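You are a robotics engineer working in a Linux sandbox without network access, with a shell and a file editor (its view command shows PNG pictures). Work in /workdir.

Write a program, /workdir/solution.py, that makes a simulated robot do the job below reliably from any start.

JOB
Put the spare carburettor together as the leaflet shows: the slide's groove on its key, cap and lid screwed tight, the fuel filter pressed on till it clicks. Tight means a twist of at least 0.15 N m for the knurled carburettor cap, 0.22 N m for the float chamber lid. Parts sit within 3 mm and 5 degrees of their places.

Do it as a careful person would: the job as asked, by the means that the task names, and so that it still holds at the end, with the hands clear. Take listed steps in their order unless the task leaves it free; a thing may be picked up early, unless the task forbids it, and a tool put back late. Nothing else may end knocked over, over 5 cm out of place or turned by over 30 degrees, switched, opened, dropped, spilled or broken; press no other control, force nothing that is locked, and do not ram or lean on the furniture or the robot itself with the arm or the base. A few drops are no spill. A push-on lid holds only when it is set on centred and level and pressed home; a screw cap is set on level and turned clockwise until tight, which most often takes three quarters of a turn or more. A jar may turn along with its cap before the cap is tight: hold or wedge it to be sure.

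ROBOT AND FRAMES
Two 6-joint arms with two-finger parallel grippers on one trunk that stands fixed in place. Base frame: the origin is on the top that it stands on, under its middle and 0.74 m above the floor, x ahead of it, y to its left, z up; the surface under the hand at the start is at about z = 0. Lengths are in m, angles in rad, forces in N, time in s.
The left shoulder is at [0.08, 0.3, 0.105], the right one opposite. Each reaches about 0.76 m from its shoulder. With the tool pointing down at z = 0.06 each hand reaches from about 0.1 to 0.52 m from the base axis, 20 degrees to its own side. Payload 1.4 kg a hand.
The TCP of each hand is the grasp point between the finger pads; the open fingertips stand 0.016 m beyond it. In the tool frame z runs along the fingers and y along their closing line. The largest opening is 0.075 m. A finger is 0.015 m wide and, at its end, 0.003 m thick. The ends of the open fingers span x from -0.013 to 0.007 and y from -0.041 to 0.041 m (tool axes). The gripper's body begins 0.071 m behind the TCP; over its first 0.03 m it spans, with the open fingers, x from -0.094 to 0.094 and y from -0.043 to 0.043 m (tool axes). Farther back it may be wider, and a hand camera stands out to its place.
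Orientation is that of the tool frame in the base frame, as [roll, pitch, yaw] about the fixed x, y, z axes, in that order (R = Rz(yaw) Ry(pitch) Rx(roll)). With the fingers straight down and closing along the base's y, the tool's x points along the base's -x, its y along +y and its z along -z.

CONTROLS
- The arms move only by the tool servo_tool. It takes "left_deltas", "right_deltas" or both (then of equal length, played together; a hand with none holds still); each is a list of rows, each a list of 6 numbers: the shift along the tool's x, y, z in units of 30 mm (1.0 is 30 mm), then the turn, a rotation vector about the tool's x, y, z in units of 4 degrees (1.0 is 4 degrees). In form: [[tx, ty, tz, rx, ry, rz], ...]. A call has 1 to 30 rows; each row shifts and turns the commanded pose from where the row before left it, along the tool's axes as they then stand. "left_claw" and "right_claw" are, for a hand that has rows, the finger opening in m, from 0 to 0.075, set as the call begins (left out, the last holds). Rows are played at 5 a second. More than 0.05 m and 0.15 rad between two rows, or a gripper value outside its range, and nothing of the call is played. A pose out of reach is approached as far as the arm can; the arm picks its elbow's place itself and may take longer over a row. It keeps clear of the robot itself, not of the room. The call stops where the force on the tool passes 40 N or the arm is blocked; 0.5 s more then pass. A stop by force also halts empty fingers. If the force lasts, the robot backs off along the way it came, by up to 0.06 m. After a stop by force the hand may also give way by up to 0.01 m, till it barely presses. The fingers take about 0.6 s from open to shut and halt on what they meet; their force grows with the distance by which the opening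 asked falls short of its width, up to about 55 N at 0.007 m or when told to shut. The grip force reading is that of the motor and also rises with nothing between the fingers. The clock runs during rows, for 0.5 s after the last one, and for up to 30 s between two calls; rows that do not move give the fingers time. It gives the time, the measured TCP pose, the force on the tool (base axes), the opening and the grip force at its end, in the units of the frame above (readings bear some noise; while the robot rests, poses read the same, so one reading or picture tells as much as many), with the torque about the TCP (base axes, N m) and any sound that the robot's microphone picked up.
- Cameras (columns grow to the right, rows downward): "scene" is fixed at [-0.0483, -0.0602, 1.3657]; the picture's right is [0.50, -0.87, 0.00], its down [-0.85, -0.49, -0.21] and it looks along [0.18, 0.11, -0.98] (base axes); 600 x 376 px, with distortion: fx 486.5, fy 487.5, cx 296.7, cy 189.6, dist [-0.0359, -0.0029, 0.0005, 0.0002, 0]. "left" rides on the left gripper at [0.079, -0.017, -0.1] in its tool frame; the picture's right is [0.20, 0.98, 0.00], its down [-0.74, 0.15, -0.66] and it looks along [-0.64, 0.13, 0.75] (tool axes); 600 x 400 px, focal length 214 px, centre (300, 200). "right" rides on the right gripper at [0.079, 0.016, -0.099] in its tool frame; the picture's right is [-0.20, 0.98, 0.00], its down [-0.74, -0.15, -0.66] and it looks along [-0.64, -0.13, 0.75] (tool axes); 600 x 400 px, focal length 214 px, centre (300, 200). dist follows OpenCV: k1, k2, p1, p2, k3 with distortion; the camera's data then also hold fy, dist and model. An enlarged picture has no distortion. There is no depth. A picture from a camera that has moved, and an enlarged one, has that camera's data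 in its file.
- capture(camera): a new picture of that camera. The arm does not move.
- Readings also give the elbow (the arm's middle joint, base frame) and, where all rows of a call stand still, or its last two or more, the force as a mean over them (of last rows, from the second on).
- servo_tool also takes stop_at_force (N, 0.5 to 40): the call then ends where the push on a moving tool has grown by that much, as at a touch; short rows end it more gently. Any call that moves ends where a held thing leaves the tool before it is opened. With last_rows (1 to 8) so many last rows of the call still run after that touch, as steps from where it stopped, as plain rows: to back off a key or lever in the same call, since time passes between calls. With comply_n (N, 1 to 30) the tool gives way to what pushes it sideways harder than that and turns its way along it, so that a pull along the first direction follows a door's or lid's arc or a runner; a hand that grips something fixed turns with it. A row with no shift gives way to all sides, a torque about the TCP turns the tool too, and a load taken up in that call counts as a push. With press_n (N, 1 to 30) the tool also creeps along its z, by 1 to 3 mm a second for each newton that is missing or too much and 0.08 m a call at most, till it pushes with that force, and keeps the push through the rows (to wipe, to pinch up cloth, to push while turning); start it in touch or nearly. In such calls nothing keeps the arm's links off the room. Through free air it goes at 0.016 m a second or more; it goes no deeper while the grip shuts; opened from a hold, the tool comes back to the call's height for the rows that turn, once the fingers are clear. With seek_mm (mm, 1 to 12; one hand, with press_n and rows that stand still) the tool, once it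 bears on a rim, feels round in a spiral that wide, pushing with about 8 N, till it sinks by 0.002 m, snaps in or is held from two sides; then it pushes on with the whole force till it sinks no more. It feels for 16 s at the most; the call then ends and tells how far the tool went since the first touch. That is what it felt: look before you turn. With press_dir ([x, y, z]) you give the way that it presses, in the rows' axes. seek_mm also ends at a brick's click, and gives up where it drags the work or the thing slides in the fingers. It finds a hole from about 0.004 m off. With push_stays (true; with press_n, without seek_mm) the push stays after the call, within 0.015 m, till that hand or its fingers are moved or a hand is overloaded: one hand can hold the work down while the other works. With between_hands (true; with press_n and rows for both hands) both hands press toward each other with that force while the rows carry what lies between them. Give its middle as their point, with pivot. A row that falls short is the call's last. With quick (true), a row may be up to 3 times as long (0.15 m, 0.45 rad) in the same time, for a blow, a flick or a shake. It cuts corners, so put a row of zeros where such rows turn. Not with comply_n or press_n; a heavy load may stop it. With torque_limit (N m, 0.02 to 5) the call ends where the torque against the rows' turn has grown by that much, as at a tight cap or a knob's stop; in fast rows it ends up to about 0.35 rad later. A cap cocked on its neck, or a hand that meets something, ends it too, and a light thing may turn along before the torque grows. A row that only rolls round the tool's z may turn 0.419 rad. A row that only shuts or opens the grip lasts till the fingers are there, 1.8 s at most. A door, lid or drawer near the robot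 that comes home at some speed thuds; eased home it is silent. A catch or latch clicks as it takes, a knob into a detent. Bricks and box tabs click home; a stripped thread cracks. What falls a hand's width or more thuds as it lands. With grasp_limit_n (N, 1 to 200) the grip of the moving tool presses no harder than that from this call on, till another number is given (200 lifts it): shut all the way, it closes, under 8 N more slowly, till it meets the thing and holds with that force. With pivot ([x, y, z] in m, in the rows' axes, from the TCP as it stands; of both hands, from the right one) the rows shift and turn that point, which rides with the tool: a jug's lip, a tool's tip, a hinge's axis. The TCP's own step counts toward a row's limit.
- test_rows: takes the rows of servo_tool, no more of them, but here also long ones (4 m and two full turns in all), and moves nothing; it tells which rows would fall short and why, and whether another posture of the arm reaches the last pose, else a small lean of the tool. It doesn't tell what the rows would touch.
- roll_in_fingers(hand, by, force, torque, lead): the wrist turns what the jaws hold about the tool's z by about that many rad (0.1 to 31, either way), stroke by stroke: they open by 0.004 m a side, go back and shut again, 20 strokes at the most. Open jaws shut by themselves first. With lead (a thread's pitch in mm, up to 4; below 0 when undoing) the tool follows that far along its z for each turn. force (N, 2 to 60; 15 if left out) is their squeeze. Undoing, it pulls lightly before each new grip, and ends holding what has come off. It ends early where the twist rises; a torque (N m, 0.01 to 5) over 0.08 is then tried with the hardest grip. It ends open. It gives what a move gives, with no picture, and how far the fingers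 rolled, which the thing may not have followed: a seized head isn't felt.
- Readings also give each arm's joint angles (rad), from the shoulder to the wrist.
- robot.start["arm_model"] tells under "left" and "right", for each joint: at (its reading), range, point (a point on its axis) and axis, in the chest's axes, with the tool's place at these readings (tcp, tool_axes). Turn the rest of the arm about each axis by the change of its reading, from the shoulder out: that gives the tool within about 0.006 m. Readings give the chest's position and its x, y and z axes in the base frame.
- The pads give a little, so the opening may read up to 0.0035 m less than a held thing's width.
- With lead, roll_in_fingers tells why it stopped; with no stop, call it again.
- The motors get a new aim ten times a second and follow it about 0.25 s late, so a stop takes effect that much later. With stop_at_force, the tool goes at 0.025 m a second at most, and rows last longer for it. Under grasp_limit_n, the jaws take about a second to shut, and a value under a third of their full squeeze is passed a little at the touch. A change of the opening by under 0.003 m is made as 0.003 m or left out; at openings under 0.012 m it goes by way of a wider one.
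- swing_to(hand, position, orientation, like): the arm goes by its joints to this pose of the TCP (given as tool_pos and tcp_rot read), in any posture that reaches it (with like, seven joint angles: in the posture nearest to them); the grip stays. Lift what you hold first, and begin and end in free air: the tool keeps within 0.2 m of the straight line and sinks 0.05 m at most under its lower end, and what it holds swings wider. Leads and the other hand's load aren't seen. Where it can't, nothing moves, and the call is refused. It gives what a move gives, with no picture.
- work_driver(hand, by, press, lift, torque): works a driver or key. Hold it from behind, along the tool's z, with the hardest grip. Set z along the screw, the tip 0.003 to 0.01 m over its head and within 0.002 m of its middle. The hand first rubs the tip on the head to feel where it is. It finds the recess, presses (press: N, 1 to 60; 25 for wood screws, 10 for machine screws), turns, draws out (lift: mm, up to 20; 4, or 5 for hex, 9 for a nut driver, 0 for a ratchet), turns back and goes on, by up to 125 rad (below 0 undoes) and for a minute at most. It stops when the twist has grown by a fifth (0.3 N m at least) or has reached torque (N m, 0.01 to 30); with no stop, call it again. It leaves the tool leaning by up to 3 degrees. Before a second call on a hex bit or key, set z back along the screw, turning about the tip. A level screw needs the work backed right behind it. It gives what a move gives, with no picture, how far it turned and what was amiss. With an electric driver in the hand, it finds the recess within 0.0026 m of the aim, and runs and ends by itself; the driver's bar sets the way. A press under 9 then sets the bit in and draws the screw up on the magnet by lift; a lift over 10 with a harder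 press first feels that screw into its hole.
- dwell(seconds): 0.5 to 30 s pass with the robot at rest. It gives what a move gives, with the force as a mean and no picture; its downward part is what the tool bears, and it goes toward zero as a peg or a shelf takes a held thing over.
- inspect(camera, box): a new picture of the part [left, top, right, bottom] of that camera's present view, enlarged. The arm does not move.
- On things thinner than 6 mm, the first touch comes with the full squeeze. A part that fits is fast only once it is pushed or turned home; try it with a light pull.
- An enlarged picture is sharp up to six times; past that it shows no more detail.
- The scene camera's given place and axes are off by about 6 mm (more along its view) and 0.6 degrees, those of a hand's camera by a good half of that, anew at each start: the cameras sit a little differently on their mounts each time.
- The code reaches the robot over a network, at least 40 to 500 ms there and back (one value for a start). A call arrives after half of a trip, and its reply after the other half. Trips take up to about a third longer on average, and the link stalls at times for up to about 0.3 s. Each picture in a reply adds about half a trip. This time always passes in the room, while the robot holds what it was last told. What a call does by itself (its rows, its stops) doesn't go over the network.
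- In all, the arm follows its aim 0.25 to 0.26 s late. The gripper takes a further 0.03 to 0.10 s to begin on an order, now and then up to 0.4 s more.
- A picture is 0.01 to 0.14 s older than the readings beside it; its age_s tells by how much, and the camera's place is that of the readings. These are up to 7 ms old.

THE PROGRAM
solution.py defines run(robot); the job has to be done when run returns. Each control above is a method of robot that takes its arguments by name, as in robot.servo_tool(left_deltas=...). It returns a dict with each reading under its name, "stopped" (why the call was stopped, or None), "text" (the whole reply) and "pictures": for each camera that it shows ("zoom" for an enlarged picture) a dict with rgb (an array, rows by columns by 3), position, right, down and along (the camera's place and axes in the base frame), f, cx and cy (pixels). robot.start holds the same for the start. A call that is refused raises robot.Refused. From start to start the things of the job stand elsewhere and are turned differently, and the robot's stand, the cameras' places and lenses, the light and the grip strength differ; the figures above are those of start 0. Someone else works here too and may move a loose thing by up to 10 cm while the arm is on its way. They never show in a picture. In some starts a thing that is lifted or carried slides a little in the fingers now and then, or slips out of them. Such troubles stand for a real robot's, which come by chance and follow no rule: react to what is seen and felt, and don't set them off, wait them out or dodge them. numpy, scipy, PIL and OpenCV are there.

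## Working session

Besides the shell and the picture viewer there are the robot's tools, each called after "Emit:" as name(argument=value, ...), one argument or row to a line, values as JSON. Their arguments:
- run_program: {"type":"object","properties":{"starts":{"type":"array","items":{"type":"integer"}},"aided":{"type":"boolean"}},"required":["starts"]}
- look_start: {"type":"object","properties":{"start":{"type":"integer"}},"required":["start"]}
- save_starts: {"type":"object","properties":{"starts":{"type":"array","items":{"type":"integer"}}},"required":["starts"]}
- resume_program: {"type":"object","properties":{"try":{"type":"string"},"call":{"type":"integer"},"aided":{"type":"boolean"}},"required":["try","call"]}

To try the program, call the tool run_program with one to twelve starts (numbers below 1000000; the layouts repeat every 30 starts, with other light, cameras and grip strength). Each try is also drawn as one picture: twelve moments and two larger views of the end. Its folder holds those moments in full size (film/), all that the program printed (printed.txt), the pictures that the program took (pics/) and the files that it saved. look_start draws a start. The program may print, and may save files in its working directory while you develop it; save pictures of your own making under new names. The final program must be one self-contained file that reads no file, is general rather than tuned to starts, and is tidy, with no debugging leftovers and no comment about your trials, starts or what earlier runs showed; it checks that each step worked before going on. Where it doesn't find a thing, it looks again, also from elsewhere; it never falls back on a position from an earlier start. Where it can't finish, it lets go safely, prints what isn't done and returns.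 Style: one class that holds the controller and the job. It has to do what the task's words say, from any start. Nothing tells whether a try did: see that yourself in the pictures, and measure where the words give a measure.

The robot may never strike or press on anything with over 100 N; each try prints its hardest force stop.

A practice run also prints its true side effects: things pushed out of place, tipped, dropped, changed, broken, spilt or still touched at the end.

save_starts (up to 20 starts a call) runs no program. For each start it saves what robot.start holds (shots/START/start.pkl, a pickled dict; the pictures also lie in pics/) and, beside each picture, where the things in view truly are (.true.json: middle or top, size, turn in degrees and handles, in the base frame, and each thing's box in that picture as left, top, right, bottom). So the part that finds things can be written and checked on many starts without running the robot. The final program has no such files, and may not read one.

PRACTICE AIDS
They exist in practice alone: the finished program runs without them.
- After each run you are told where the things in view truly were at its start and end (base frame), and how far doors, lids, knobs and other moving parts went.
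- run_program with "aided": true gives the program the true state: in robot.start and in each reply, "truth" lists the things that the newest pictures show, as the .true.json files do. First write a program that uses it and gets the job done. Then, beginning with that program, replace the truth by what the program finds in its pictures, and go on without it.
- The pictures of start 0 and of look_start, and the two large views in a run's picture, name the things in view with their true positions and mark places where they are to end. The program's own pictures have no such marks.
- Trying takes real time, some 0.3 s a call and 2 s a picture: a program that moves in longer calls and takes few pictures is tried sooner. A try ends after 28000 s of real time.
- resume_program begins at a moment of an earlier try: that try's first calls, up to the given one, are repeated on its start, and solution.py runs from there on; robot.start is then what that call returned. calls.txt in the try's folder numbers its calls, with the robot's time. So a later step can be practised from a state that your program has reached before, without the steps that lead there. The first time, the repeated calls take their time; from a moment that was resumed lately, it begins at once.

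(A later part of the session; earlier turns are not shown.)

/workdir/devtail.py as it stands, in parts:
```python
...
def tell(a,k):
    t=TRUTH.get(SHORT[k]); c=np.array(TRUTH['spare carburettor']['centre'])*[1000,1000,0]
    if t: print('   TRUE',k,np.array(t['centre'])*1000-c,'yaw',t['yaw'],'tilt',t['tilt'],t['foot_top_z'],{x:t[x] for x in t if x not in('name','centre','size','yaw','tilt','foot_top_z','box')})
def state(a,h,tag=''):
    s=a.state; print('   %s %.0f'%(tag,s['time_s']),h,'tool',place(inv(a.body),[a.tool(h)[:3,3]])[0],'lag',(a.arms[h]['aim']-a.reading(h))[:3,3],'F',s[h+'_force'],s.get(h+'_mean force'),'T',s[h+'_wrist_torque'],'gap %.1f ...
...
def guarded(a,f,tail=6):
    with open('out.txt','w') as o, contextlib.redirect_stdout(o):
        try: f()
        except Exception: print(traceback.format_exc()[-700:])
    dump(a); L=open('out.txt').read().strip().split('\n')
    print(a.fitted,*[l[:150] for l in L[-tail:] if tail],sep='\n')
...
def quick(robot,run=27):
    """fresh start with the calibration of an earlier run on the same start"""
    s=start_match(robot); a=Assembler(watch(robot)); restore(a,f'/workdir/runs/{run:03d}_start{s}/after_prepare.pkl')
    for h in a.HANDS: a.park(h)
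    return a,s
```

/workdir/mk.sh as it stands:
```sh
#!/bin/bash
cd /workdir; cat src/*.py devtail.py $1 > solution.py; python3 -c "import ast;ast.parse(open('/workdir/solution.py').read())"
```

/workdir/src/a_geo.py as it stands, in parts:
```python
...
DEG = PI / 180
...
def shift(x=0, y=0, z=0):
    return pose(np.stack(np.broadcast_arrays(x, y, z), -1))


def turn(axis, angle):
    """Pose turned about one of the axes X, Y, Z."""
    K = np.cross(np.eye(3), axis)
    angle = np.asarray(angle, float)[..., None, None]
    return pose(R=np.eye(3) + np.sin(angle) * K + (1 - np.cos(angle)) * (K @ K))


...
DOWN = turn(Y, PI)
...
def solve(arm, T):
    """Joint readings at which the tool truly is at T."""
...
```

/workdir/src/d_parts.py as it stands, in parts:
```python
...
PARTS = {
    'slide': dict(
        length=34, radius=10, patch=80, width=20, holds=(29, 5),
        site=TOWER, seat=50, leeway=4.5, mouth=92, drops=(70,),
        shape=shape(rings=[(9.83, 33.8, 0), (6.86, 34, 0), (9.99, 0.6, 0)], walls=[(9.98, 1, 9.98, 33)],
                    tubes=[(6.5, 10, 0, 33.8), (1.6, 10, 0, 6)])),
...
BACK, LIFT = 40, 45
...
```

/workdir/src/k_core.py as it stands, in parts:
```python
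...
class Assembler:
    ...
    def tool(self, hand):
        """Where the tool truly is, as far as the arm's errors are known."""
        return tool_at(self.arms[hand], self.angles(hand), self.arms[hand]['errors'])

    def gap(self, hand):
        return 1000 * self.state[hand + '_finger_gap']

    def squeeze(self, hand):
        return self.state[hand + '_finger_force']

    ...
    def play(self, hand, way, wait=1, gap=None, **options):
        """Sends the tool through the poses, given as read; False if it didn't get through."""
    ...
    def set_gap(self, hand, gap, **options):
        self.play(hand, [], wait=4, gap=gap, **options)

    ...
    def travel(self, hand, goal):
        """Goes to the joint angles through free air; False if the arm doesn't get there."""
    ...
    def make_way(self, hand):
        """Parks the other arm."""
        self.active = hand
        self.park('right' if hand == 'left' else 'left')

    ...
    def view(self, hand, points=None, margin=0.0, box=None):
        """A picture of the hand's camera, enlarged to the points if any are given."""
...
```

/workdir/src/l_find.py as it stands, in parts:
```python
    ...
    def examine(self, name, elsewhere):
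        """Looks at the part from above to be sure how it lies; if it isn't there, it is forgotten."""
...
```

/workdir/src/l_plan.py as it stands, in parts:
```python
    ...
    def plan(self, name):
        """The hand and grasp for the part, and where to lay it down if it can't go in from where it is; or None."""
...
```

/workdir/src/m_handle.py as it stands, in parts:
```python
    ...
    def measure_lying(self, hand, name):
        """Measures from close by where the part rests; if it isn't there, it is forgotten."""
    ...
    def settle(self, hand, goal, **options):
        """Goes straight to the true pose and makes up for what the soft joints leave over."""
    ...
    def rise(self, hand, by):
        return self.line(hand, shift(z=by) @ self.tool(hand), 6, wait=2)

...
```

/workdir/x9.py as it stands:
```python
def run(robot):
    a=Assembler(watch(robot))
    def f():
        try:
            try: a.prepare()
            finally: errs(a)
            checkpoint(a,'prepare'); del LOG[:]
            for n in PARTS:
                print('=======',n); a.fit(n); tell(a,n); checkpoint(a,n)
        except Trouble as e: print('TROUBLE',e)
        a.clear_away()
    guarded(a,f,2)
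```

```bash
cd /workdir && cat > x10.py <<'EOF'
def run(robot):
    a,s=quick(robot,29)
    # wall, limit, pre, asked
    K={0:(1,5,13,0),1:(1,3,13,0),2:(0,3,52,0),4:(0,3,52,0),9:(0,3,52,47.3),11:(0,3,52,47.3),12:(0,1,52,0),13:(0,1,52,0),16:(0,200,52,47.3)}
    wall,limit,pre,asked=K[s]
    def f():
        a.examine('washer',False); hand,grasp,rest=a.plan('washer'); arm=a.arms[hand]
        grasp=shift(y=23.2)@shift(z=1)@DOWN@shift(2,0,-14.5) if wall else shift(z=1)@DOWN@shift(2,0,-13)
        a.make_way(hand); a.set_gap(hand,13 if wall else 62,grasp_limit_n=200)
        T=a.things['washer'][0]; T=T@turn(Z,-np.arctan2(T[1,0],T[0,0])+np.arctan2(*a.things['right board'][0][1::-1,0])); a.things['washer']=(T,PARTS['washer']['shape'])
        a.travel(hand,solve(arm,a.things['washer'][0]@grasp@shift(z=-BACK)))
        for back in (14,0):
            a.measure_lying(hand,'washer'); a.settle(hand,a.things['washer'][0]@grasp@shift(z=-back),step=8)
        r=[]
        for rep in range(8):
            if not wall:
                a.set_gap(hand,60,grasp_limit_n=200); a.measure_lying(hand,'washer')
                a.settle(hand,a.things['washer'][0]@turn(Z,(rep%2*2-1)*rep*2*DEG)@grasp,step=8)
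            a.set_gap(hand,pre,grasp_limit_n=200); p=a.gap(hand),a.squeeze(hand)
            a.play(hand,[],wait=8,gap=asked,grasp_limit_n=limit)
            r.append('%.1f/%.1f>%.1f/%.1f%s'%(*p,a.gap(hand),a.squeeze(hand),'!' if a.state['stopped'] else ''))
        print('R',K[s],*r)
        T=a.tool(hand); a.rise(hand,30); a.view(hand); print('W up',a.gap(hand),a.squeeze(hand)); tell(a,'washer')
        a.settle(hand,T); a.set_gap(hand,13 if wall else 62); a.rise(hand,40)
    guarded(a,f,0)
EOF
./mk.sh x10.py
```

```text
(no output)
```

Emit:
run_program(
  starts=[0,1,2,4,9,11,12,13,16],
  aided=true,
)

```text
start 0: the program ran to its end; ended at 79 s after 38 calls; force stops 0; side effects: cb gasket broken; picture: runs/034_start0/film.png
truly, at the start (base frame, m): spare carburettor middle [0.285, 0.077, 0.046], turned -90.0 degrees; throttle slide middle [0.207, 0.473, 0.017], turned -106.0 degrees; jet needle middle [0.385, 0.297, 0.033], turned -90.0 degrees; slide spring middle [0.391, 0.221, 0.005], turned -11.0 degrees; brass float middle [0.197, -0.235, 0.018], turned -164.0 degrees; red fibre washer middle [0.3, -0.233, 0.018], turned -90.0 degrees; float chamber lid middle [0.405, -0.192, 0.022], turned -144.0 degrees; fuel filter middle [0.461, -0.055, 0.01], turned -133.0 degrees; slide parts board middle [0.345, 0.342, 0.023], turned -90.0 degrees; float parts board middle [0.345, -0.188, 0.01], turned -90.0 degrees; carburettor leaflet middle [0.614, 0.039, 0.133], turned -95.0 degrees
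truly, at the end (base frame, m): spare carburettor middle [0.285, 0.077, 0.046], turned -90.0 degrees; jet needle middle [0.385, 0.297, 0.033], turned -90.0 degrees; slide spring middle [0.391, 0.221, 0.005], turned -11.0 degrees; brass float middle [0.197, -0.235, 0.018], turned -164.0 degrees; red fibre washer middle [0.3, -0.234, 0.018], turned -91.0 degrees; knurled carburettor cap middle [0.252, 0.4, 0.022], turned -18.0 degrees; float chamber lid middle [0.405, -0.193, 0.022], turned -144.0 degrees; fuel filter middle [0.461, -0.055, 0.01], turned -133.0 degrees; float parts board middle [0.345, -0.19, 0.01], turned -90.0 degrees; slide parts board middle [0.345, 0.342, 0.023], turned -90.0 degrees; carburettor leaflet middle [0.614, 0.039, 0.133], turned -95.0 degrees
[]

start 1: the program ran to its end; ended at 74 s after 37 calls; force stops 0; side effects: cb gasket broken; picture: runs/034_start1/film.png
truly, at the start (base frame, m): spare carburettor middle [0.235, 0.027, 0.046], turned -90.0 degrees; throttle slide middle [0.242, 0.366, 0.026], turned -124.0 degrees; slide spring middle [0.39, 0.193, 0.013], turned 37.0 degrees; brass float middle [0.14, -0.191, 0.018], turned 129.0 degrees; red fibre washer middle [0.25, -0.283, 0.018], turned -90.0 degrees; knurled carburettor cap middle [0.335, 0.174, 0.013], turned 56.0 degrees; float chamber lid middle [0.178, -0.264, 0.018], turned -86.0 degrees; fuel filter middle [0.285, -0.097, 0.01], turned 102.0 degrees; float parts board middle [0.295, -0.238, 0.01], turned -90.0 degrees; slide parts board middle [0.244, 0.347, 0.023], turned -78.0 degrees; carburettor leaflet middle [0.517, -0.027, 0.133], turned -91.0 degrees
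truly, at the end (base frame, m): spare carburettor middle [0.235, 0.027, 0.046], turned -90.0 degrees; throttle slide middle [0.242, 0.366, 0.026], turned -124.0 degrees; slide spring middle [0.39, 0.193, 0.013], turned 37.0 degrees; brass float middle [0.14, -0.191, 0.018], turned 129.0 degrees; red fibre washer middle [0.249, -0.284, 0.018], turned -105.0 degrees; knurled carburettor cap middle [0.335, 0.174, 0.013], turned 56.0 degrees; float chamber lid middle [0.178, -0.264, 0.018], turned -86.0 degrees; fuel filter middle [0.285, -0.097, 0.01], turned 102.0 degrees; float parts board middle [0.295, -0.238, 0.01], turned -90.0 degrees; slide parts board middle [0.244, 0.347, 0.023], turned -78.0 degrees; carburettor leaflet middle [0.517, -0.027, 0.133], turned -91.0 degrees
[]

start 2: the program ran to its end; ended at 123 s after 69 calls; force stops 0; side effects: cb gasket broken; picture: runs/034_start2/film.png
truly, at the start (base frame, m): spare carburettor middle [0.235, 0.027, 0.046], turned -90.0 degrees; throttle slide middle [0.437, 0.43, 0.017], turned -107.0 degrees; jet needle middle [0.335, 0.247, 0.033], turned -90.0 degrees; slide spring middle [0.321, 0.133, 0.013], turned 14.0 degrees; brass float middle [0.367, -0.114, 0.018], turned 117.0 degrees; red fibre washer middle [0.23, -0.292, 0.018], turned -92.0 degrees; knurled carburettor cap middle [0.447, 0.357, 0.013], turned 97.0 degrees; float chamber lid middle [0.225, -0.141, 0.021], turned 90.0 degrees; fuel filter middle [0.143, -0.247, 0.01], turned 68.0 degrees; slide parts board middle [0.295, 0.292, 0.023], turned -90.0 degrees; float parts board middle [0.277, -0.249, 0.01], turned -92.0 degrees; carburettor leaflet middle [0.537, 0.031, 0.133], turned -98.0 degrees
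truly, at the end (base frame, m): spare carburettor middle [0.235, 0.027, 0.046], turned -90.0 degrees; throttle slide middle [0.437, 0.43, 0.017], turned -107.0 degrees; jet needle middle [0.335, 0.247, 0.033], turned -90.0 degrees; slide spring middle [0.321, 0.133, 0.013], turned 14.0 degrees; brass float middle [0.367, -0.114, 0.018], turned 117.0 degrees; red fibre washer middle [0.23, -0.294, 0.018], turned -93.0 degrees; knurled carburettor cap middle [0.447, 0.357, 0.013], turned 97.0 degrees; float chamber lid middle [0.225, -0.141, 0.021], turned 90.0 degrees; fuel filter middle [0.143, -0.247, 0.01], turned 68.0 degrees; float parts board middle [0.277, -0.249, 0.01], turned -92.0 degrees; slide parts board middle [0.295, 0.292, 0.023], turned -90.0 degrees; carburettor leaflet middle [0.537, 0.031, 0.133], turned -98.0 degrees
[]

start 4: the program ran to its end; ended at 123 s after 76 calls; force stops 0; side effects: cb gasket broken; picture: runs/034_start4/film.png
truly, at the start (base frame, m): spare carburettor middle [0.285, 0.077, 0.046], turned -90.0 degrees; throttle slide middle [0.411, 0.209, 0.017], turned 27.0 degrees; jet needle middle [0.385, 0.297, 0.033], turned -90.0 degrees; slide spring middle [0.223, 0.287, 0.013], turned -99.0 degrees; brass float middle [0.266, -0.058, 0.018], turned -120.0 degrees; red fibre washer middle [0.273, -0.251, 0.018], turned -84.0 degrees; knurled carburettor cap middle [0.468, 0.38, 0.013], turned 13.0 degrees; float chamber lid middle [0.486, -0.221, 0.013], turned 141.0 degrees; fuel filter middle [0.305, -0.326, 0.01], turned 47.0 degrees; slide parts board middle [0.345, 0.342, 0.023], turned -90.0 degrees; float parts board middle [0.313, -0.202, 0.01], turned -84.0 degrees; carburettor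 leaflet middle [0.609, 0.089, 0.133], turned -95.0 degrees
truly, at the end (base frame, m): spare carburettor middle [0.285, 0.077, 0.046], turned -90.0 degrees; throttle slide middle [0.411, 0.209, 0.017], turned 27.0 degrees; jet needle middle [0.385, 0.297, 0.033], turned -90.0 degrees; slide spring middle [0.223, 0.287, 0.013], turned -99.0 degrees; brass float middle [0.266, -0.058, 0.018], turned -120.0 degrees; red fibre washer middle [0.274, -0.252, 0.018], turned -84.0 degrees; knurled carburettor cap middle [0.468, 0.38, 0.013], turned 13.0 degrees; float chamber lid middle [0.486, -0.221, 0.013], turned 141.0 degrees; fuel filter middle [0.305, -0.326, 0.01], turned 47.0 degrees; float parts board middle [0.313, -0.202, 0.01], turned -84.0 degrees; slide parts board middle [0.345, 0.342, 0.023], turned -90.0 degrees; carburettor leaflet middle [0.609, 0.089, 0.133], turned -95.0 degrees
[]

start 9: the program ran to its end; ended at 128 s after 73 calls; force stops 0; side effects: cb gasket broken; picture: runs/034_start9/film.png
truly, at the start (base frame, m): spare carburettor middle [0.235, 0.077, 0.046], turned -90.0 degrees; throttle slide middle [0.334, 0.323, 0.026], turned -25.0 degrees; slide spring middle [0.305, 0.405, 0.022], turned 28.0 degrees; brass float middle [0.286, -0.071, 0.018], turned 58.0 degrees; red fibre washer middle [0.254, -0.266, 0.018], turned -83.0 degrees; knurled carburettor cap middle [0.306, 0.506, 0.019], turned -28.0 degrees; float chamber lid middle [0.343, -0.227, 0.022], turned 48.0 degrees; fuel filter middle [0.248, -0.342, 0.011], turned -90.0 degrees; float parts board middle [0.293, -0.216, 0.01], turned -83.0 degrees; slide parts board middle [0.273, 0.398, 0.023], turned -122.0 degrees; carburettor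 leaflet middle [0.535, 0.018, 0.133], turned -94.0 degrees
truly, at the end (base frame, m): spare carburettor middle [0.235, 0.077, 0.046], turned -90.0 degrees; throttle slide middle [0.334, 0.323, 0.026], turned -25.0 degrees; slide spring middle [0.305, 0.405, 0.022], turned 28.0 degrees; brass float middle [0.286, -0.071, 0.018], turned 58.0 degrees; red fibre washer middle [0.255, -0.268, 0.018], turned -83.0 degrees; knurled carburettor cap middle [0.306, 0.506, 0.019], turned -28.0 degrees; float chamber lid middle [0.343, -0.227, 0.022], turned 48.0 degrees; fuel filter middle [0.248, -0.342, 0.011], turned -95.0 degrees; float parts board middle [0.293, -0.216, 0.01], turned -83.0 degrees; slide parts board middle [0.273, 0.398, 0.023], turned -122.0 degrees; carburettor leaflet middle [0.535, 0.018, 0.133], turned -94.0 degrees
[]

start 11: the program ran to its end; ended at 138 s after 78 calls; force stops 0; side effects: cb gasket broken; picture: runs/034_start11/film.png
truly, at the start (base frame, m): spare carburettor middle [0.285, -0.073, 0.046], turned -90.0 degrees; throttle slide middle [0.283, 0.299, 0.026], turned -175.0 degrees; jet needle middle [0.372, 0.167, 0.033], turned -94.0 degrees; slide spring middle [0.355, 0.204, 0.022], turned 65.0 degrees; brass float middle [0.238, -0.199, 0.018], turned 16.0 degrees; red fibre washer middle [0.3, -0.383, 0.018], turned -90.0 degrees; knurled carburettor cap middle [0.493, 0.259, 0.013], turned -99.0 degrees; float chamber lid middle [0.461, -0.193, 0.013], turned 77.0 degrees; fuel filter middle [0.364, -0.463, 0.01], turned -29.0 degrees; float parts board middle [0.345, -0.338, 0.01], turned -90.0 degrees; slide parts board middle [0.335, 0.215, 0.023], turned -94.0 degrees; carburettor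 leaflet middle [0.625, -0.079, 0.133], turned -90.0 degrees
truly, at the end (base frame, m): spare carburettor middle [0.285, -0.073, 0.046], turned -90.0 degrees; throttle slide middle [0.283, 0.299, 0.026], turned -175.0 degrees; jet needle middle [0.372, 0.167, 0.033], turned -94.0 degrees; slide spring middle [0.355, 0.204, 0.022], turned 65.0 degrees; brass float middle [0.238, -0.199, 0.018], turned 16.0 degrees; red fibre washer middle [0.301, -0.384, 0.018], turned -89.0 degrees; knurled carburettor cap middle [0.493, 0.259, 0.013], turned -99.0 degrees; float chamber lid middle [0.461, -0.193, 0.013], turned 77.0 degrees; fuel filter middle [0.364, -0.463, 0.01], turned -29.0 degrees; float parts board middle [0.345, -0.338, 0.01], turned -90.0 degrees; slide parts board middle [0.335, 0.215, 0.023], turned -94.0 degrees; carburettor leaflet middle [0.625, -0.079, 0.133], turned -90.0 degrees
[]

start 12: the program ran to its end; ended at 112 s after 65 calls; force stops 0; side effects: cb gasket broken; picture: runs/034_start12/film.png
truly, at the start (base frame, m): spare carburettor middle [0.185, 0.027, 0.046], turned -90.0 degrees; throttle slide middle [0.194, 0.337, 0.026], turned -42.0 degrees; slide spring middle [0.376, 0.296, 0.013], turned -67.0 degrees; brass float middle [0.337, -0.165, 0.027], turned 125.0 degrees; red fibre washer middle [0.2, -0.283, 0.018], turned -90.0 degrees; knurled carburettor cap middle [0.288, 0.228, 0.022], turned -94.0 degrees; float chamber lid middle [0.153, -0.393, 0.013], turned -30.0 degrees; fuel filter middle [0.209, -0.175, 0.019], turned -62.0 degrees; float parts board middle [0.245, -0.238, 0.01], turned -90.0 degrees; slide parts board middle [0.22, 0.312, 0.023], turned -90.0 degrees; carburettor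 leaflet middle [0.488, -0.037, 0.133], turned -90.0 degrees
truly, at the end (base frame, m): spare carburettor middle [0.185, 0.027, 0.046], turned -90.0 degrees; throttle slide middle [0.194, 0.337, 0.026], turned -42.0 degrees; slide spring middle [0.376, 0.296, 0.013], turned -67.0 degrees; brass float middle [0.337, -0.165, 0.027], turned 125.0 degrees; red fibre washer middle [0.201, -0.279, 0.018], turned -86.0 degrees; knurled carburettor cap middle [0.288, 0.228, 0.022], turned -94.0 degrees; float chamber lid middle [0.153, -0.393, 0.013], turned -30.0 degrees; fuel filter middle [0.209, -0.177, 0.019], turned -78.0 degrees; float parts board middle [0.245, -0.238, 0.01], turned -90.0 degrees; slide parts board middle [0.22, 0.312, 0.023], turned -90.0 degrees; carburettor leaflet middle [0.488, -0.037, 0.133], turned -90.0 degrees
[]

start 13: the program ran to its end; ended at 108 s after 68 calls; force stops 0; side effects: cb gasket broken; picture: runs/034_start13/film.png
truly, at the start (base frame, m): spare carburettor middle [0.285, 0.027, 0.046], turned -90.0 degrees; throttle slide middle [0.195, 0.408, 0.017], turned 23.0 degrees; jet needle middle [0.385, 0.247, 0.033], turned -90.0 degrees; slide spring middle [0.199, 0.264, 0.013], turned 8.0 degrees; brass float middle [0.229, -0.137, 0.023], turned 49.0 degrees; red fibre washer middle [0.265, -0.29, 0.018], turned -76.0 degrees; knurled carburettor cap middle [0.485, 0.302, 0.013], turned 16.0 degrees; float chamber lid middle [0.305, -0.124, 0.02], turned -65.0 degrees; fuel filter middle [0.202, -0.229, 0.019], turned 12.0 degrees; slide parts board middle [0.345, 0.292, 0.023], turned -90.0 degrees; float parts board middle [0.298, -0.236, 0.01], turned -76.0 degrees; carburettor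 leaflet middle [0.588, 0.028, 0.133], turned -91.0 degrees
truly, at the end (base frame, m): spare carburettor middle [0.285, 0.027, 0.046], turned -90.0 degrees; jet needle middle [0.385, 0.247, 0.033], turned -90.0 degrees; slide spring middle [0.199, 0.264, 0.013], turned 8.0 degrees; brass float middle [0.229, -0.137, 0.023], turned 49.0 degrees; red fibre washer middle [0.266, -0.292, 0.018], turned -76.0 degrees; knurled carburettor cap middle [0.485, 0.302, 0.013], turned 16.0 degrees; float chamber lid middle [0.305, -0.124, 0.02], turned -65.0 degrees; fuel filter middle [0.202, -0.229, 0.019], turned 12.0 degrees; float parts board middle [0.298, -0.236, 0.01], turned -76.0 degrees; slide parts board middle [0.345, 0.292, 0.023], turned -90.0 degrees; carburettor leaflet middle [0.588, 0.028, 0.133], turned -91.0 degrees
[]

start 16: the program ran to its end; ended at 120 s after 75 calls; force stops 0; side effects: cb gasket broken; picture: runs/034_start16/film.png
truly, at the start (base frame, m): spare carburettor middle [0.285, -0.023, 0.046], turned -90.0 degrees; throttle slide middle [0.215, 0.191, 0.017], turned 71.0 degrees; jet needle middle [0.385, 0.197, 0.033], turned -90.0 degrees; slide spring middle [0.279, 0.379, 0.013], turned -172.0 degrees; brass float middle [0.274, -0.207, 0.027], turned 170.0 degrees; red fibre washer middle [0.296, -0.326, 0.018], turned -85.0 degrees; knurled carburettor cap middle [0.389, 0.341, 0.022], turned 98.0 degrees; float chamber lid middle [0.195, -0.358, 0.013], turned 134.0 degrees; fuel filter middle [0.488, -0.163, 0.01], turned 80.0 degrees; slide parts board middle [0.345, 0.242, 0.023], turned -90.0 degrees; float parts board middle [0.337, -0.278, 0.01], turned -85.0 degrees; carburettor leaflet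 middle [0.63, -0.04, 0.133], turned -91.0 degrees
truly, at the end (base frame, m): spare carburettor middle [0.285, -0.023, 0.046], turned -90.0 degrees; throttle slide middle [0.215, 0.191, 0.017], turned 71.0 degrees; jet needle middle [0.385, 0.197, 0.033], turned -90.0 degrees; slide spring middle [0.279, 0.379, 0.013], turned -172.0 degrees; brass float middle [0.274, -0.207, 0.027], turned 170.0 degrees; red fibre washer middle [0.295, -0.326, 0.018], turned -86.0 degrees; knurled carburettor cap middle [0.389, 0.341, 0.022], turned 98.0 degrees; float chamber lid middle [0.195, -0.358, 0.013], turned 134.0 degrees; fuel filter middle [0.488, -0.163, 0.01], turned 80.0 degrees; float parts board middle [0.337, -0.278, 0.01], turned -85.0 degrees; slide parts board middle [0.345, 0.242, 0.023], turned -90.0 degrees; carburettor leaflet middle [0.63, -0.04, 0.133], turned -91.0 degrees
[]
```

```bash
cd /workdir; for s in runs/034_*; do echo $s; grep -E '^[RSW] |TRUE|Error' $s/out.txt | cut -c1-240; done 2>/dev/null | head -100
```

```text
runs/034_start0
R (1, 5, 13, 0) 12.9/0.0>4.3/9.6 13.3/0.1>4.3/8.9 13.3/0.0>4.3/9.5 13.3/0.0>4.3/9.2 13.3/0.0>4.3/7.9 13.3/0.1>4.3/8.7 13.3/0.0>4.3/8.9 13.3/0.0>4.3/9.1
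W up 4.3 9.3
   TRUE washer [  15. -310.   47.] yaw -91.0 tilt 1 [0.045, 0.048] {}
runs/034_start1
R (1, 3, 13, 0) 12.9/0.1>3.7/20.8 12.9/0.0>4.4/6.3 13.3/0.0>4.4/6.5 13.3/0.2>4.4/6.6 13.3/0.1>3.1/7.6 13.3/0.1>3.4/5.6 13.3/0.0>3.4/5.5 13.3/0.0>3.1/6.8
W up 3.1 7.0
   TRUE washer [  13. -310.   46.] yaw -105.0 tilt 0 [0.045, 0.047] {}
runs/034_start11
R (0, 3, 52, 47.3) 51.8/0.2>50.3/6.8 52.5/0.0>50.3/6.1 52.5/0.1>50.3/7.0 51.4/0.1>50.0/7.0 52.2/0.0>50.3/6.2 52.2/0.0>49.2/5.3 52.2/0.2>50.0/6.7 51.8/0.0>49.2/2.6
W up 49.2 2.3
   TRUE washer [  16. -311.   47.] yaw -90.0 tilt 0 [0.046, 0.048] {}
runs/034_start12
R (0, 1, 52, 0) 51.9/0.1>50.7/5.5 51.7/0.1>50.7/5.3 51.7/0.1>50.7/5.0 51.7/0.0>50.7/4.7 51.7/0.1>50.0/5.0 52.0/0.0>50.7/5.9 51.7/0.1>49.1/5.5 52.2/0.1>50.5/5.6
W up 50.5 5.2
   TRUE washer [  15. -310.   48.] yaw -83.0 tilt 0 [0.047, 0.049] {}
runs/034_start13
R (0, 1, 52, 0) 52.4/0.1>50.6/4.9 51.6/0.1>50.6/5.7 51.6/0.0>50.4/5.3 51.6/0.0>50.2/5.0 52.2/0.0>50.2/4.6 52.2/0.1>49.8/4.8 52.0/0.0>49.6/5.6 51.6/0.1>49.0/5.8
W up 49.0 5.4
   TRUE washer [ -20. -319.   47.] yaw -76.0 tilt 0 [0.047, 0.048] {}
runs/034_start16
R (0, 200, 52, 47.3) 52.4/0.1>49.8/19.0 51.8/0.1>49.8/19.2 51.8/0.0>50.1/18.8 52.1/0.1>49.3/14.7 52.4/0.0>50.1/18.9 52.1/0.0>48.7/9.5 51.8/0.1>49.8/18.9 51.8/0.0>49.0/14.0
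W up 49.0 13.8
   TRUE washer [  11. -303.   47.] yaw -86.0 tilt 0 [0.046, 0.047] {}
runs/034_start2
R (0, 3, 52, 0) 51.7/0.0>50.5/6.3 51.5/0.1>50.5/6.7 51.5/0.1>50.5/5.9 52.5/0.0>50.3/5.9 52.2/0.1>50.3/5.8 52.2/0.1>49.8/5.1 51.7/0.0>49.8/5.6 51.7/0.0>49.0/6.5
W up 49.0 5.5
   TRUE washer [  -4. -321.   47.] yaw -93.0 tilt 0 [0.046, 0.048] {}
runs/034_start4
R (0, 3, 52, 0) 51.5/0.1>50.4/7.6 52.6/0.0>50.4/6.4 52.6/0.0>50.4/6.3 51.5/0.0>50.0/7.4 51.8/0.0>50.0/7.0 52.2/0.2>49.7/7.1 51.5/0.1>49.7/6.7 51.8/0.1>49.0/6.1
W up 49.0 6.4
   TRUE washer [ -11. -329.   47.] yaw -84.0 tilt 0 [0.046, 0.047] {}
runs/034_start9
R (0, 3, 52, 47.3) 52.1/0.0>50.5/7.2 51.5/0.0>50.5/6.7 52.4/0.1>50.5/6.3 51.5/0.1>50.2/6.6 52.1/0.1>50.2/6.0 52.4/0.0>49.6/6.7 51.5/0.0>49.9/6.1 51.8/0.1>49.0/5.9
W up 49.0 6.5
   TRUE washer [  21. -345.   47.] yaw -83.0 tilt 0 [0.046, 0.048] {}
```

```bash
cd /workdir && cat > x10.py <<'EOF'
def run(robot):
    a,s=quick(robot,29)
    inside=s in (0,1,2)
    def f():
        a.examine('washer',False); hand,grasp,rest=a.plan('washer'); arm=a.arms[hand]
        grasp=shift(z=1)@DOWN@shift(2,0,-14)
        a.make_way(hand); a.set_gap(hand,28 if inside else 62,grasp_limit_n=200)
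        T=a.things['washer'][0]; T=T@turn(Z,-np.arctan2(T[1,0],T[0,0])+np.arctan2(*a.things['right board'][0][1::-1,0])); a.things['washer']=(T,PARTS['washer']['shape'])
        a.travel(hand,solve(arm,a.things['washer'][0]@grasp@shift(z=-BACK)))
        for back in (14,0):
            a.measure_lying(hand,'washer'); a.settle(hand,a.things['washer'][0]@grasp@shift(z=-back),step=8)
        def trace(tag,gap,**o):
            t=a.state['time_s']; a.play(hand,shift(z=0.02)@arm['aim'],wait=0,gap=gap,**o); r=[]
            for k in range(16):
                r.append('%.2f:%.1f/%.1f'%(a.state['time_s']-t,a.gap(hand),a.squeeze(hand)))
                a.state=a.robot.inspect(camera=hand,box=[290,190,320,210])
            print('R',tag,*r)
        if inside:
            r=[]
            for g in np.arange(33,{0:39,1:44,2:39}[s],{0:0.3,1:2,2:0.3}[s]):
                a.set_gap(hand,g-4); a.set_gap(hand,g); r.append('%.1f>%.1f/%.1f%s'%(g,a.gap(hand),a.squeeze(hand),'!' if a.state['stopped'] else ''))
                if s==2 and abs(a.squeeze(hand))>3: break
            print('R',*r)
            T=a.tool(hand); a.rise(hand,30); a.view(hand); print('W up',a.gap(hand),a.squeeze(hand)); tell(a,'washer')
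            a.settle(hand,T); a.set_gap(hand,28); a.rise(hand,40); return
        for pre,asked,limit in ((62,0,3),(54.5,50.6,200),(54.5,50.3,200),(54.5,49.9,200),(54.5,49.5,200),(54.5,48.5,200),(75,0,3)):
            a.set_gap(hand,pre,grasp_limit_n=200); trace((pre,asked,limit),asked,grasp_limit_n=limit)
        a.set_gap(hand,62); a.rise(hand,40)
    guarded(a,f,0)
EOF
./mk.sh x10.py; for s in 0 1 2 4 6 9 11 12 13 15 16 19; do echo -n "$s: "; awk '{t[NR]=$2; k[NR]=$4} END{s=0;n=0;for(i=2;i<=NR;i++) if(k[i]=="inspect"&&k[i-1]=="inspect"){s+=t[i]-t[i-1];n++}; print s/n}' runs/029_start$s/calls.txt; done | tr '\n' ' '
```

```text
0: 0.733333 1: 0.415625 2: 0.635714 4: 0.405882 6: 0.746296 9: 0.614706 11: 0.669697 12: 0.413333 13: 0.345161 15: 0.73871 16: 0.298889 19: 0.556667 
```

```bash
cd /workdir; ls; wc -l src/*.py devtail.py x9.py x10.py; cat x10.py
```

```text
base0.py
carb1.py
dev.py
devtail.py
dv.py
e1.py
e2.py
e3.py
ed.py
kin.py
lg.sh
mk.sh
mont.py
off.py
old
pics
pm.py
runs
sh.py
shots
solution.py
src
start0
t1.py
t10.py
t11.py
t12.py
t13.py
t14.py
t15.py
t16.py
t17.py
t18.py
t19.py
t2.py
t20.py
t21.py
t22.py
t23.py
t24.py
t25.py
t26.py
t27.py
t28.py
t29.py
t3.py
t30.py
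t31.py
t32.py
t33.py
t34.py
t35.py
t36.py
t37.py
t38.py
t39.py
t4.py
t40.py
t41.py
t42.py
t43.py
t44.py
t5.py
t6.py
t7.py
t8.py
t9.py
v
vis0.py
x1.py
x10.py
x2.py
x3.py
x4.py
x5.py
x6.py
x7.py
x8.py
x9.py
   191 src/a_geo.py
   219 src/b_vis.py
   119 src/c_shapes.py
   180 src/d_parts.py
   153 src/e_find.py
   299 src/k_core.py
   104 src/l_find.py
   106 src/l_plan.py
   357 src/m_handle.py
    77 src/n_job.py
   119 devtail.py
    12 x9.py
    29 x10.py
  1965 total
def run(robot):
    a,s=quick(robot,29)
    inside=s in (0,1,2)
    def f():
        a.examine('washer',False); hand,grasp,rest=a.plan('washer'); arm=a.arms[hand]
        grasp=shift(z=1)@DOWN@shift(2,0,-14)
        a.make_way(hand); a.set_gap(hand,28 if inside else 62,grasp_limit_n=200)
        T=a.things['washer'][0]; T=T@turn(Z,-np.arctan2(T[1,0],T[0,0])+np.arctan2(*a.things['right board'][0][1::-1,0])); a.things['washer']=(T,PARTS['washer']['shape'])
        a.travel(hand,solve(arm,a.things['washer'][0]@grasp@shift(z=-BACK)))
        for back in (14,0):
            a.measure_lying(hand,'washer'); a.settle(hand,a.things['washer'][0]@grasp@shift(z=-back),step=8)
        def trace(tag,gap,**o):
            t=a.state['time_s']; a.play(hand,shift(z=0.02)@arm['aim'],wait=0,gap=gap,**o); r=[]
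            for k in range(16):
                r.append('%.2f:%.1f/%.1f'%(a.state['time_s']-t,a.gap(hand),a.squeeze(hand)))
                a.state=a.robot.inspect(camera=hand,box=[290,190,320,210])
            print('R',tag,*r)
        if inside:
            r=[]
            for g in np.arange(33,{0:39,1:44,2:39}[s],{0:0.3,1:2,2:0.3}[s]):
                a.set_gap(hand,g-4); a.set_gap(hand,g); r.append('%.1f>%.1f/%.1f%s'%(g,a.gap(hand),a.squeeze(hand),'!' if a.state['stopped'] else ''))
                if s==2 and abs(a.squeeze(hand))>3: break
            print('R',*r)
            T=a.tool(hand); a.rise(hand,30); a.view(hand); print('W up',a.gap(hand),a.squeeze(hand)); tell(a,'washer')
            a.settle(hand,T); a.set_gap(hand,28); a.rise(hand,40); return
        for pre,asked,limit in ((62,0,3),(54.5,50.6,200),(54.5,50.3,200),(54.5,49.9,200),(54.5,49.5,200),(54.5,48.5,200),(75,0,3)):
            a.set_gap(hand,pre,grasp_limit_n=200); trace((pre,asked,limit),asked,grasp_limit_n=limit)
        a.set_gap(hand,62); a.rise(hand,40)
    guarded(a,f,0)
```

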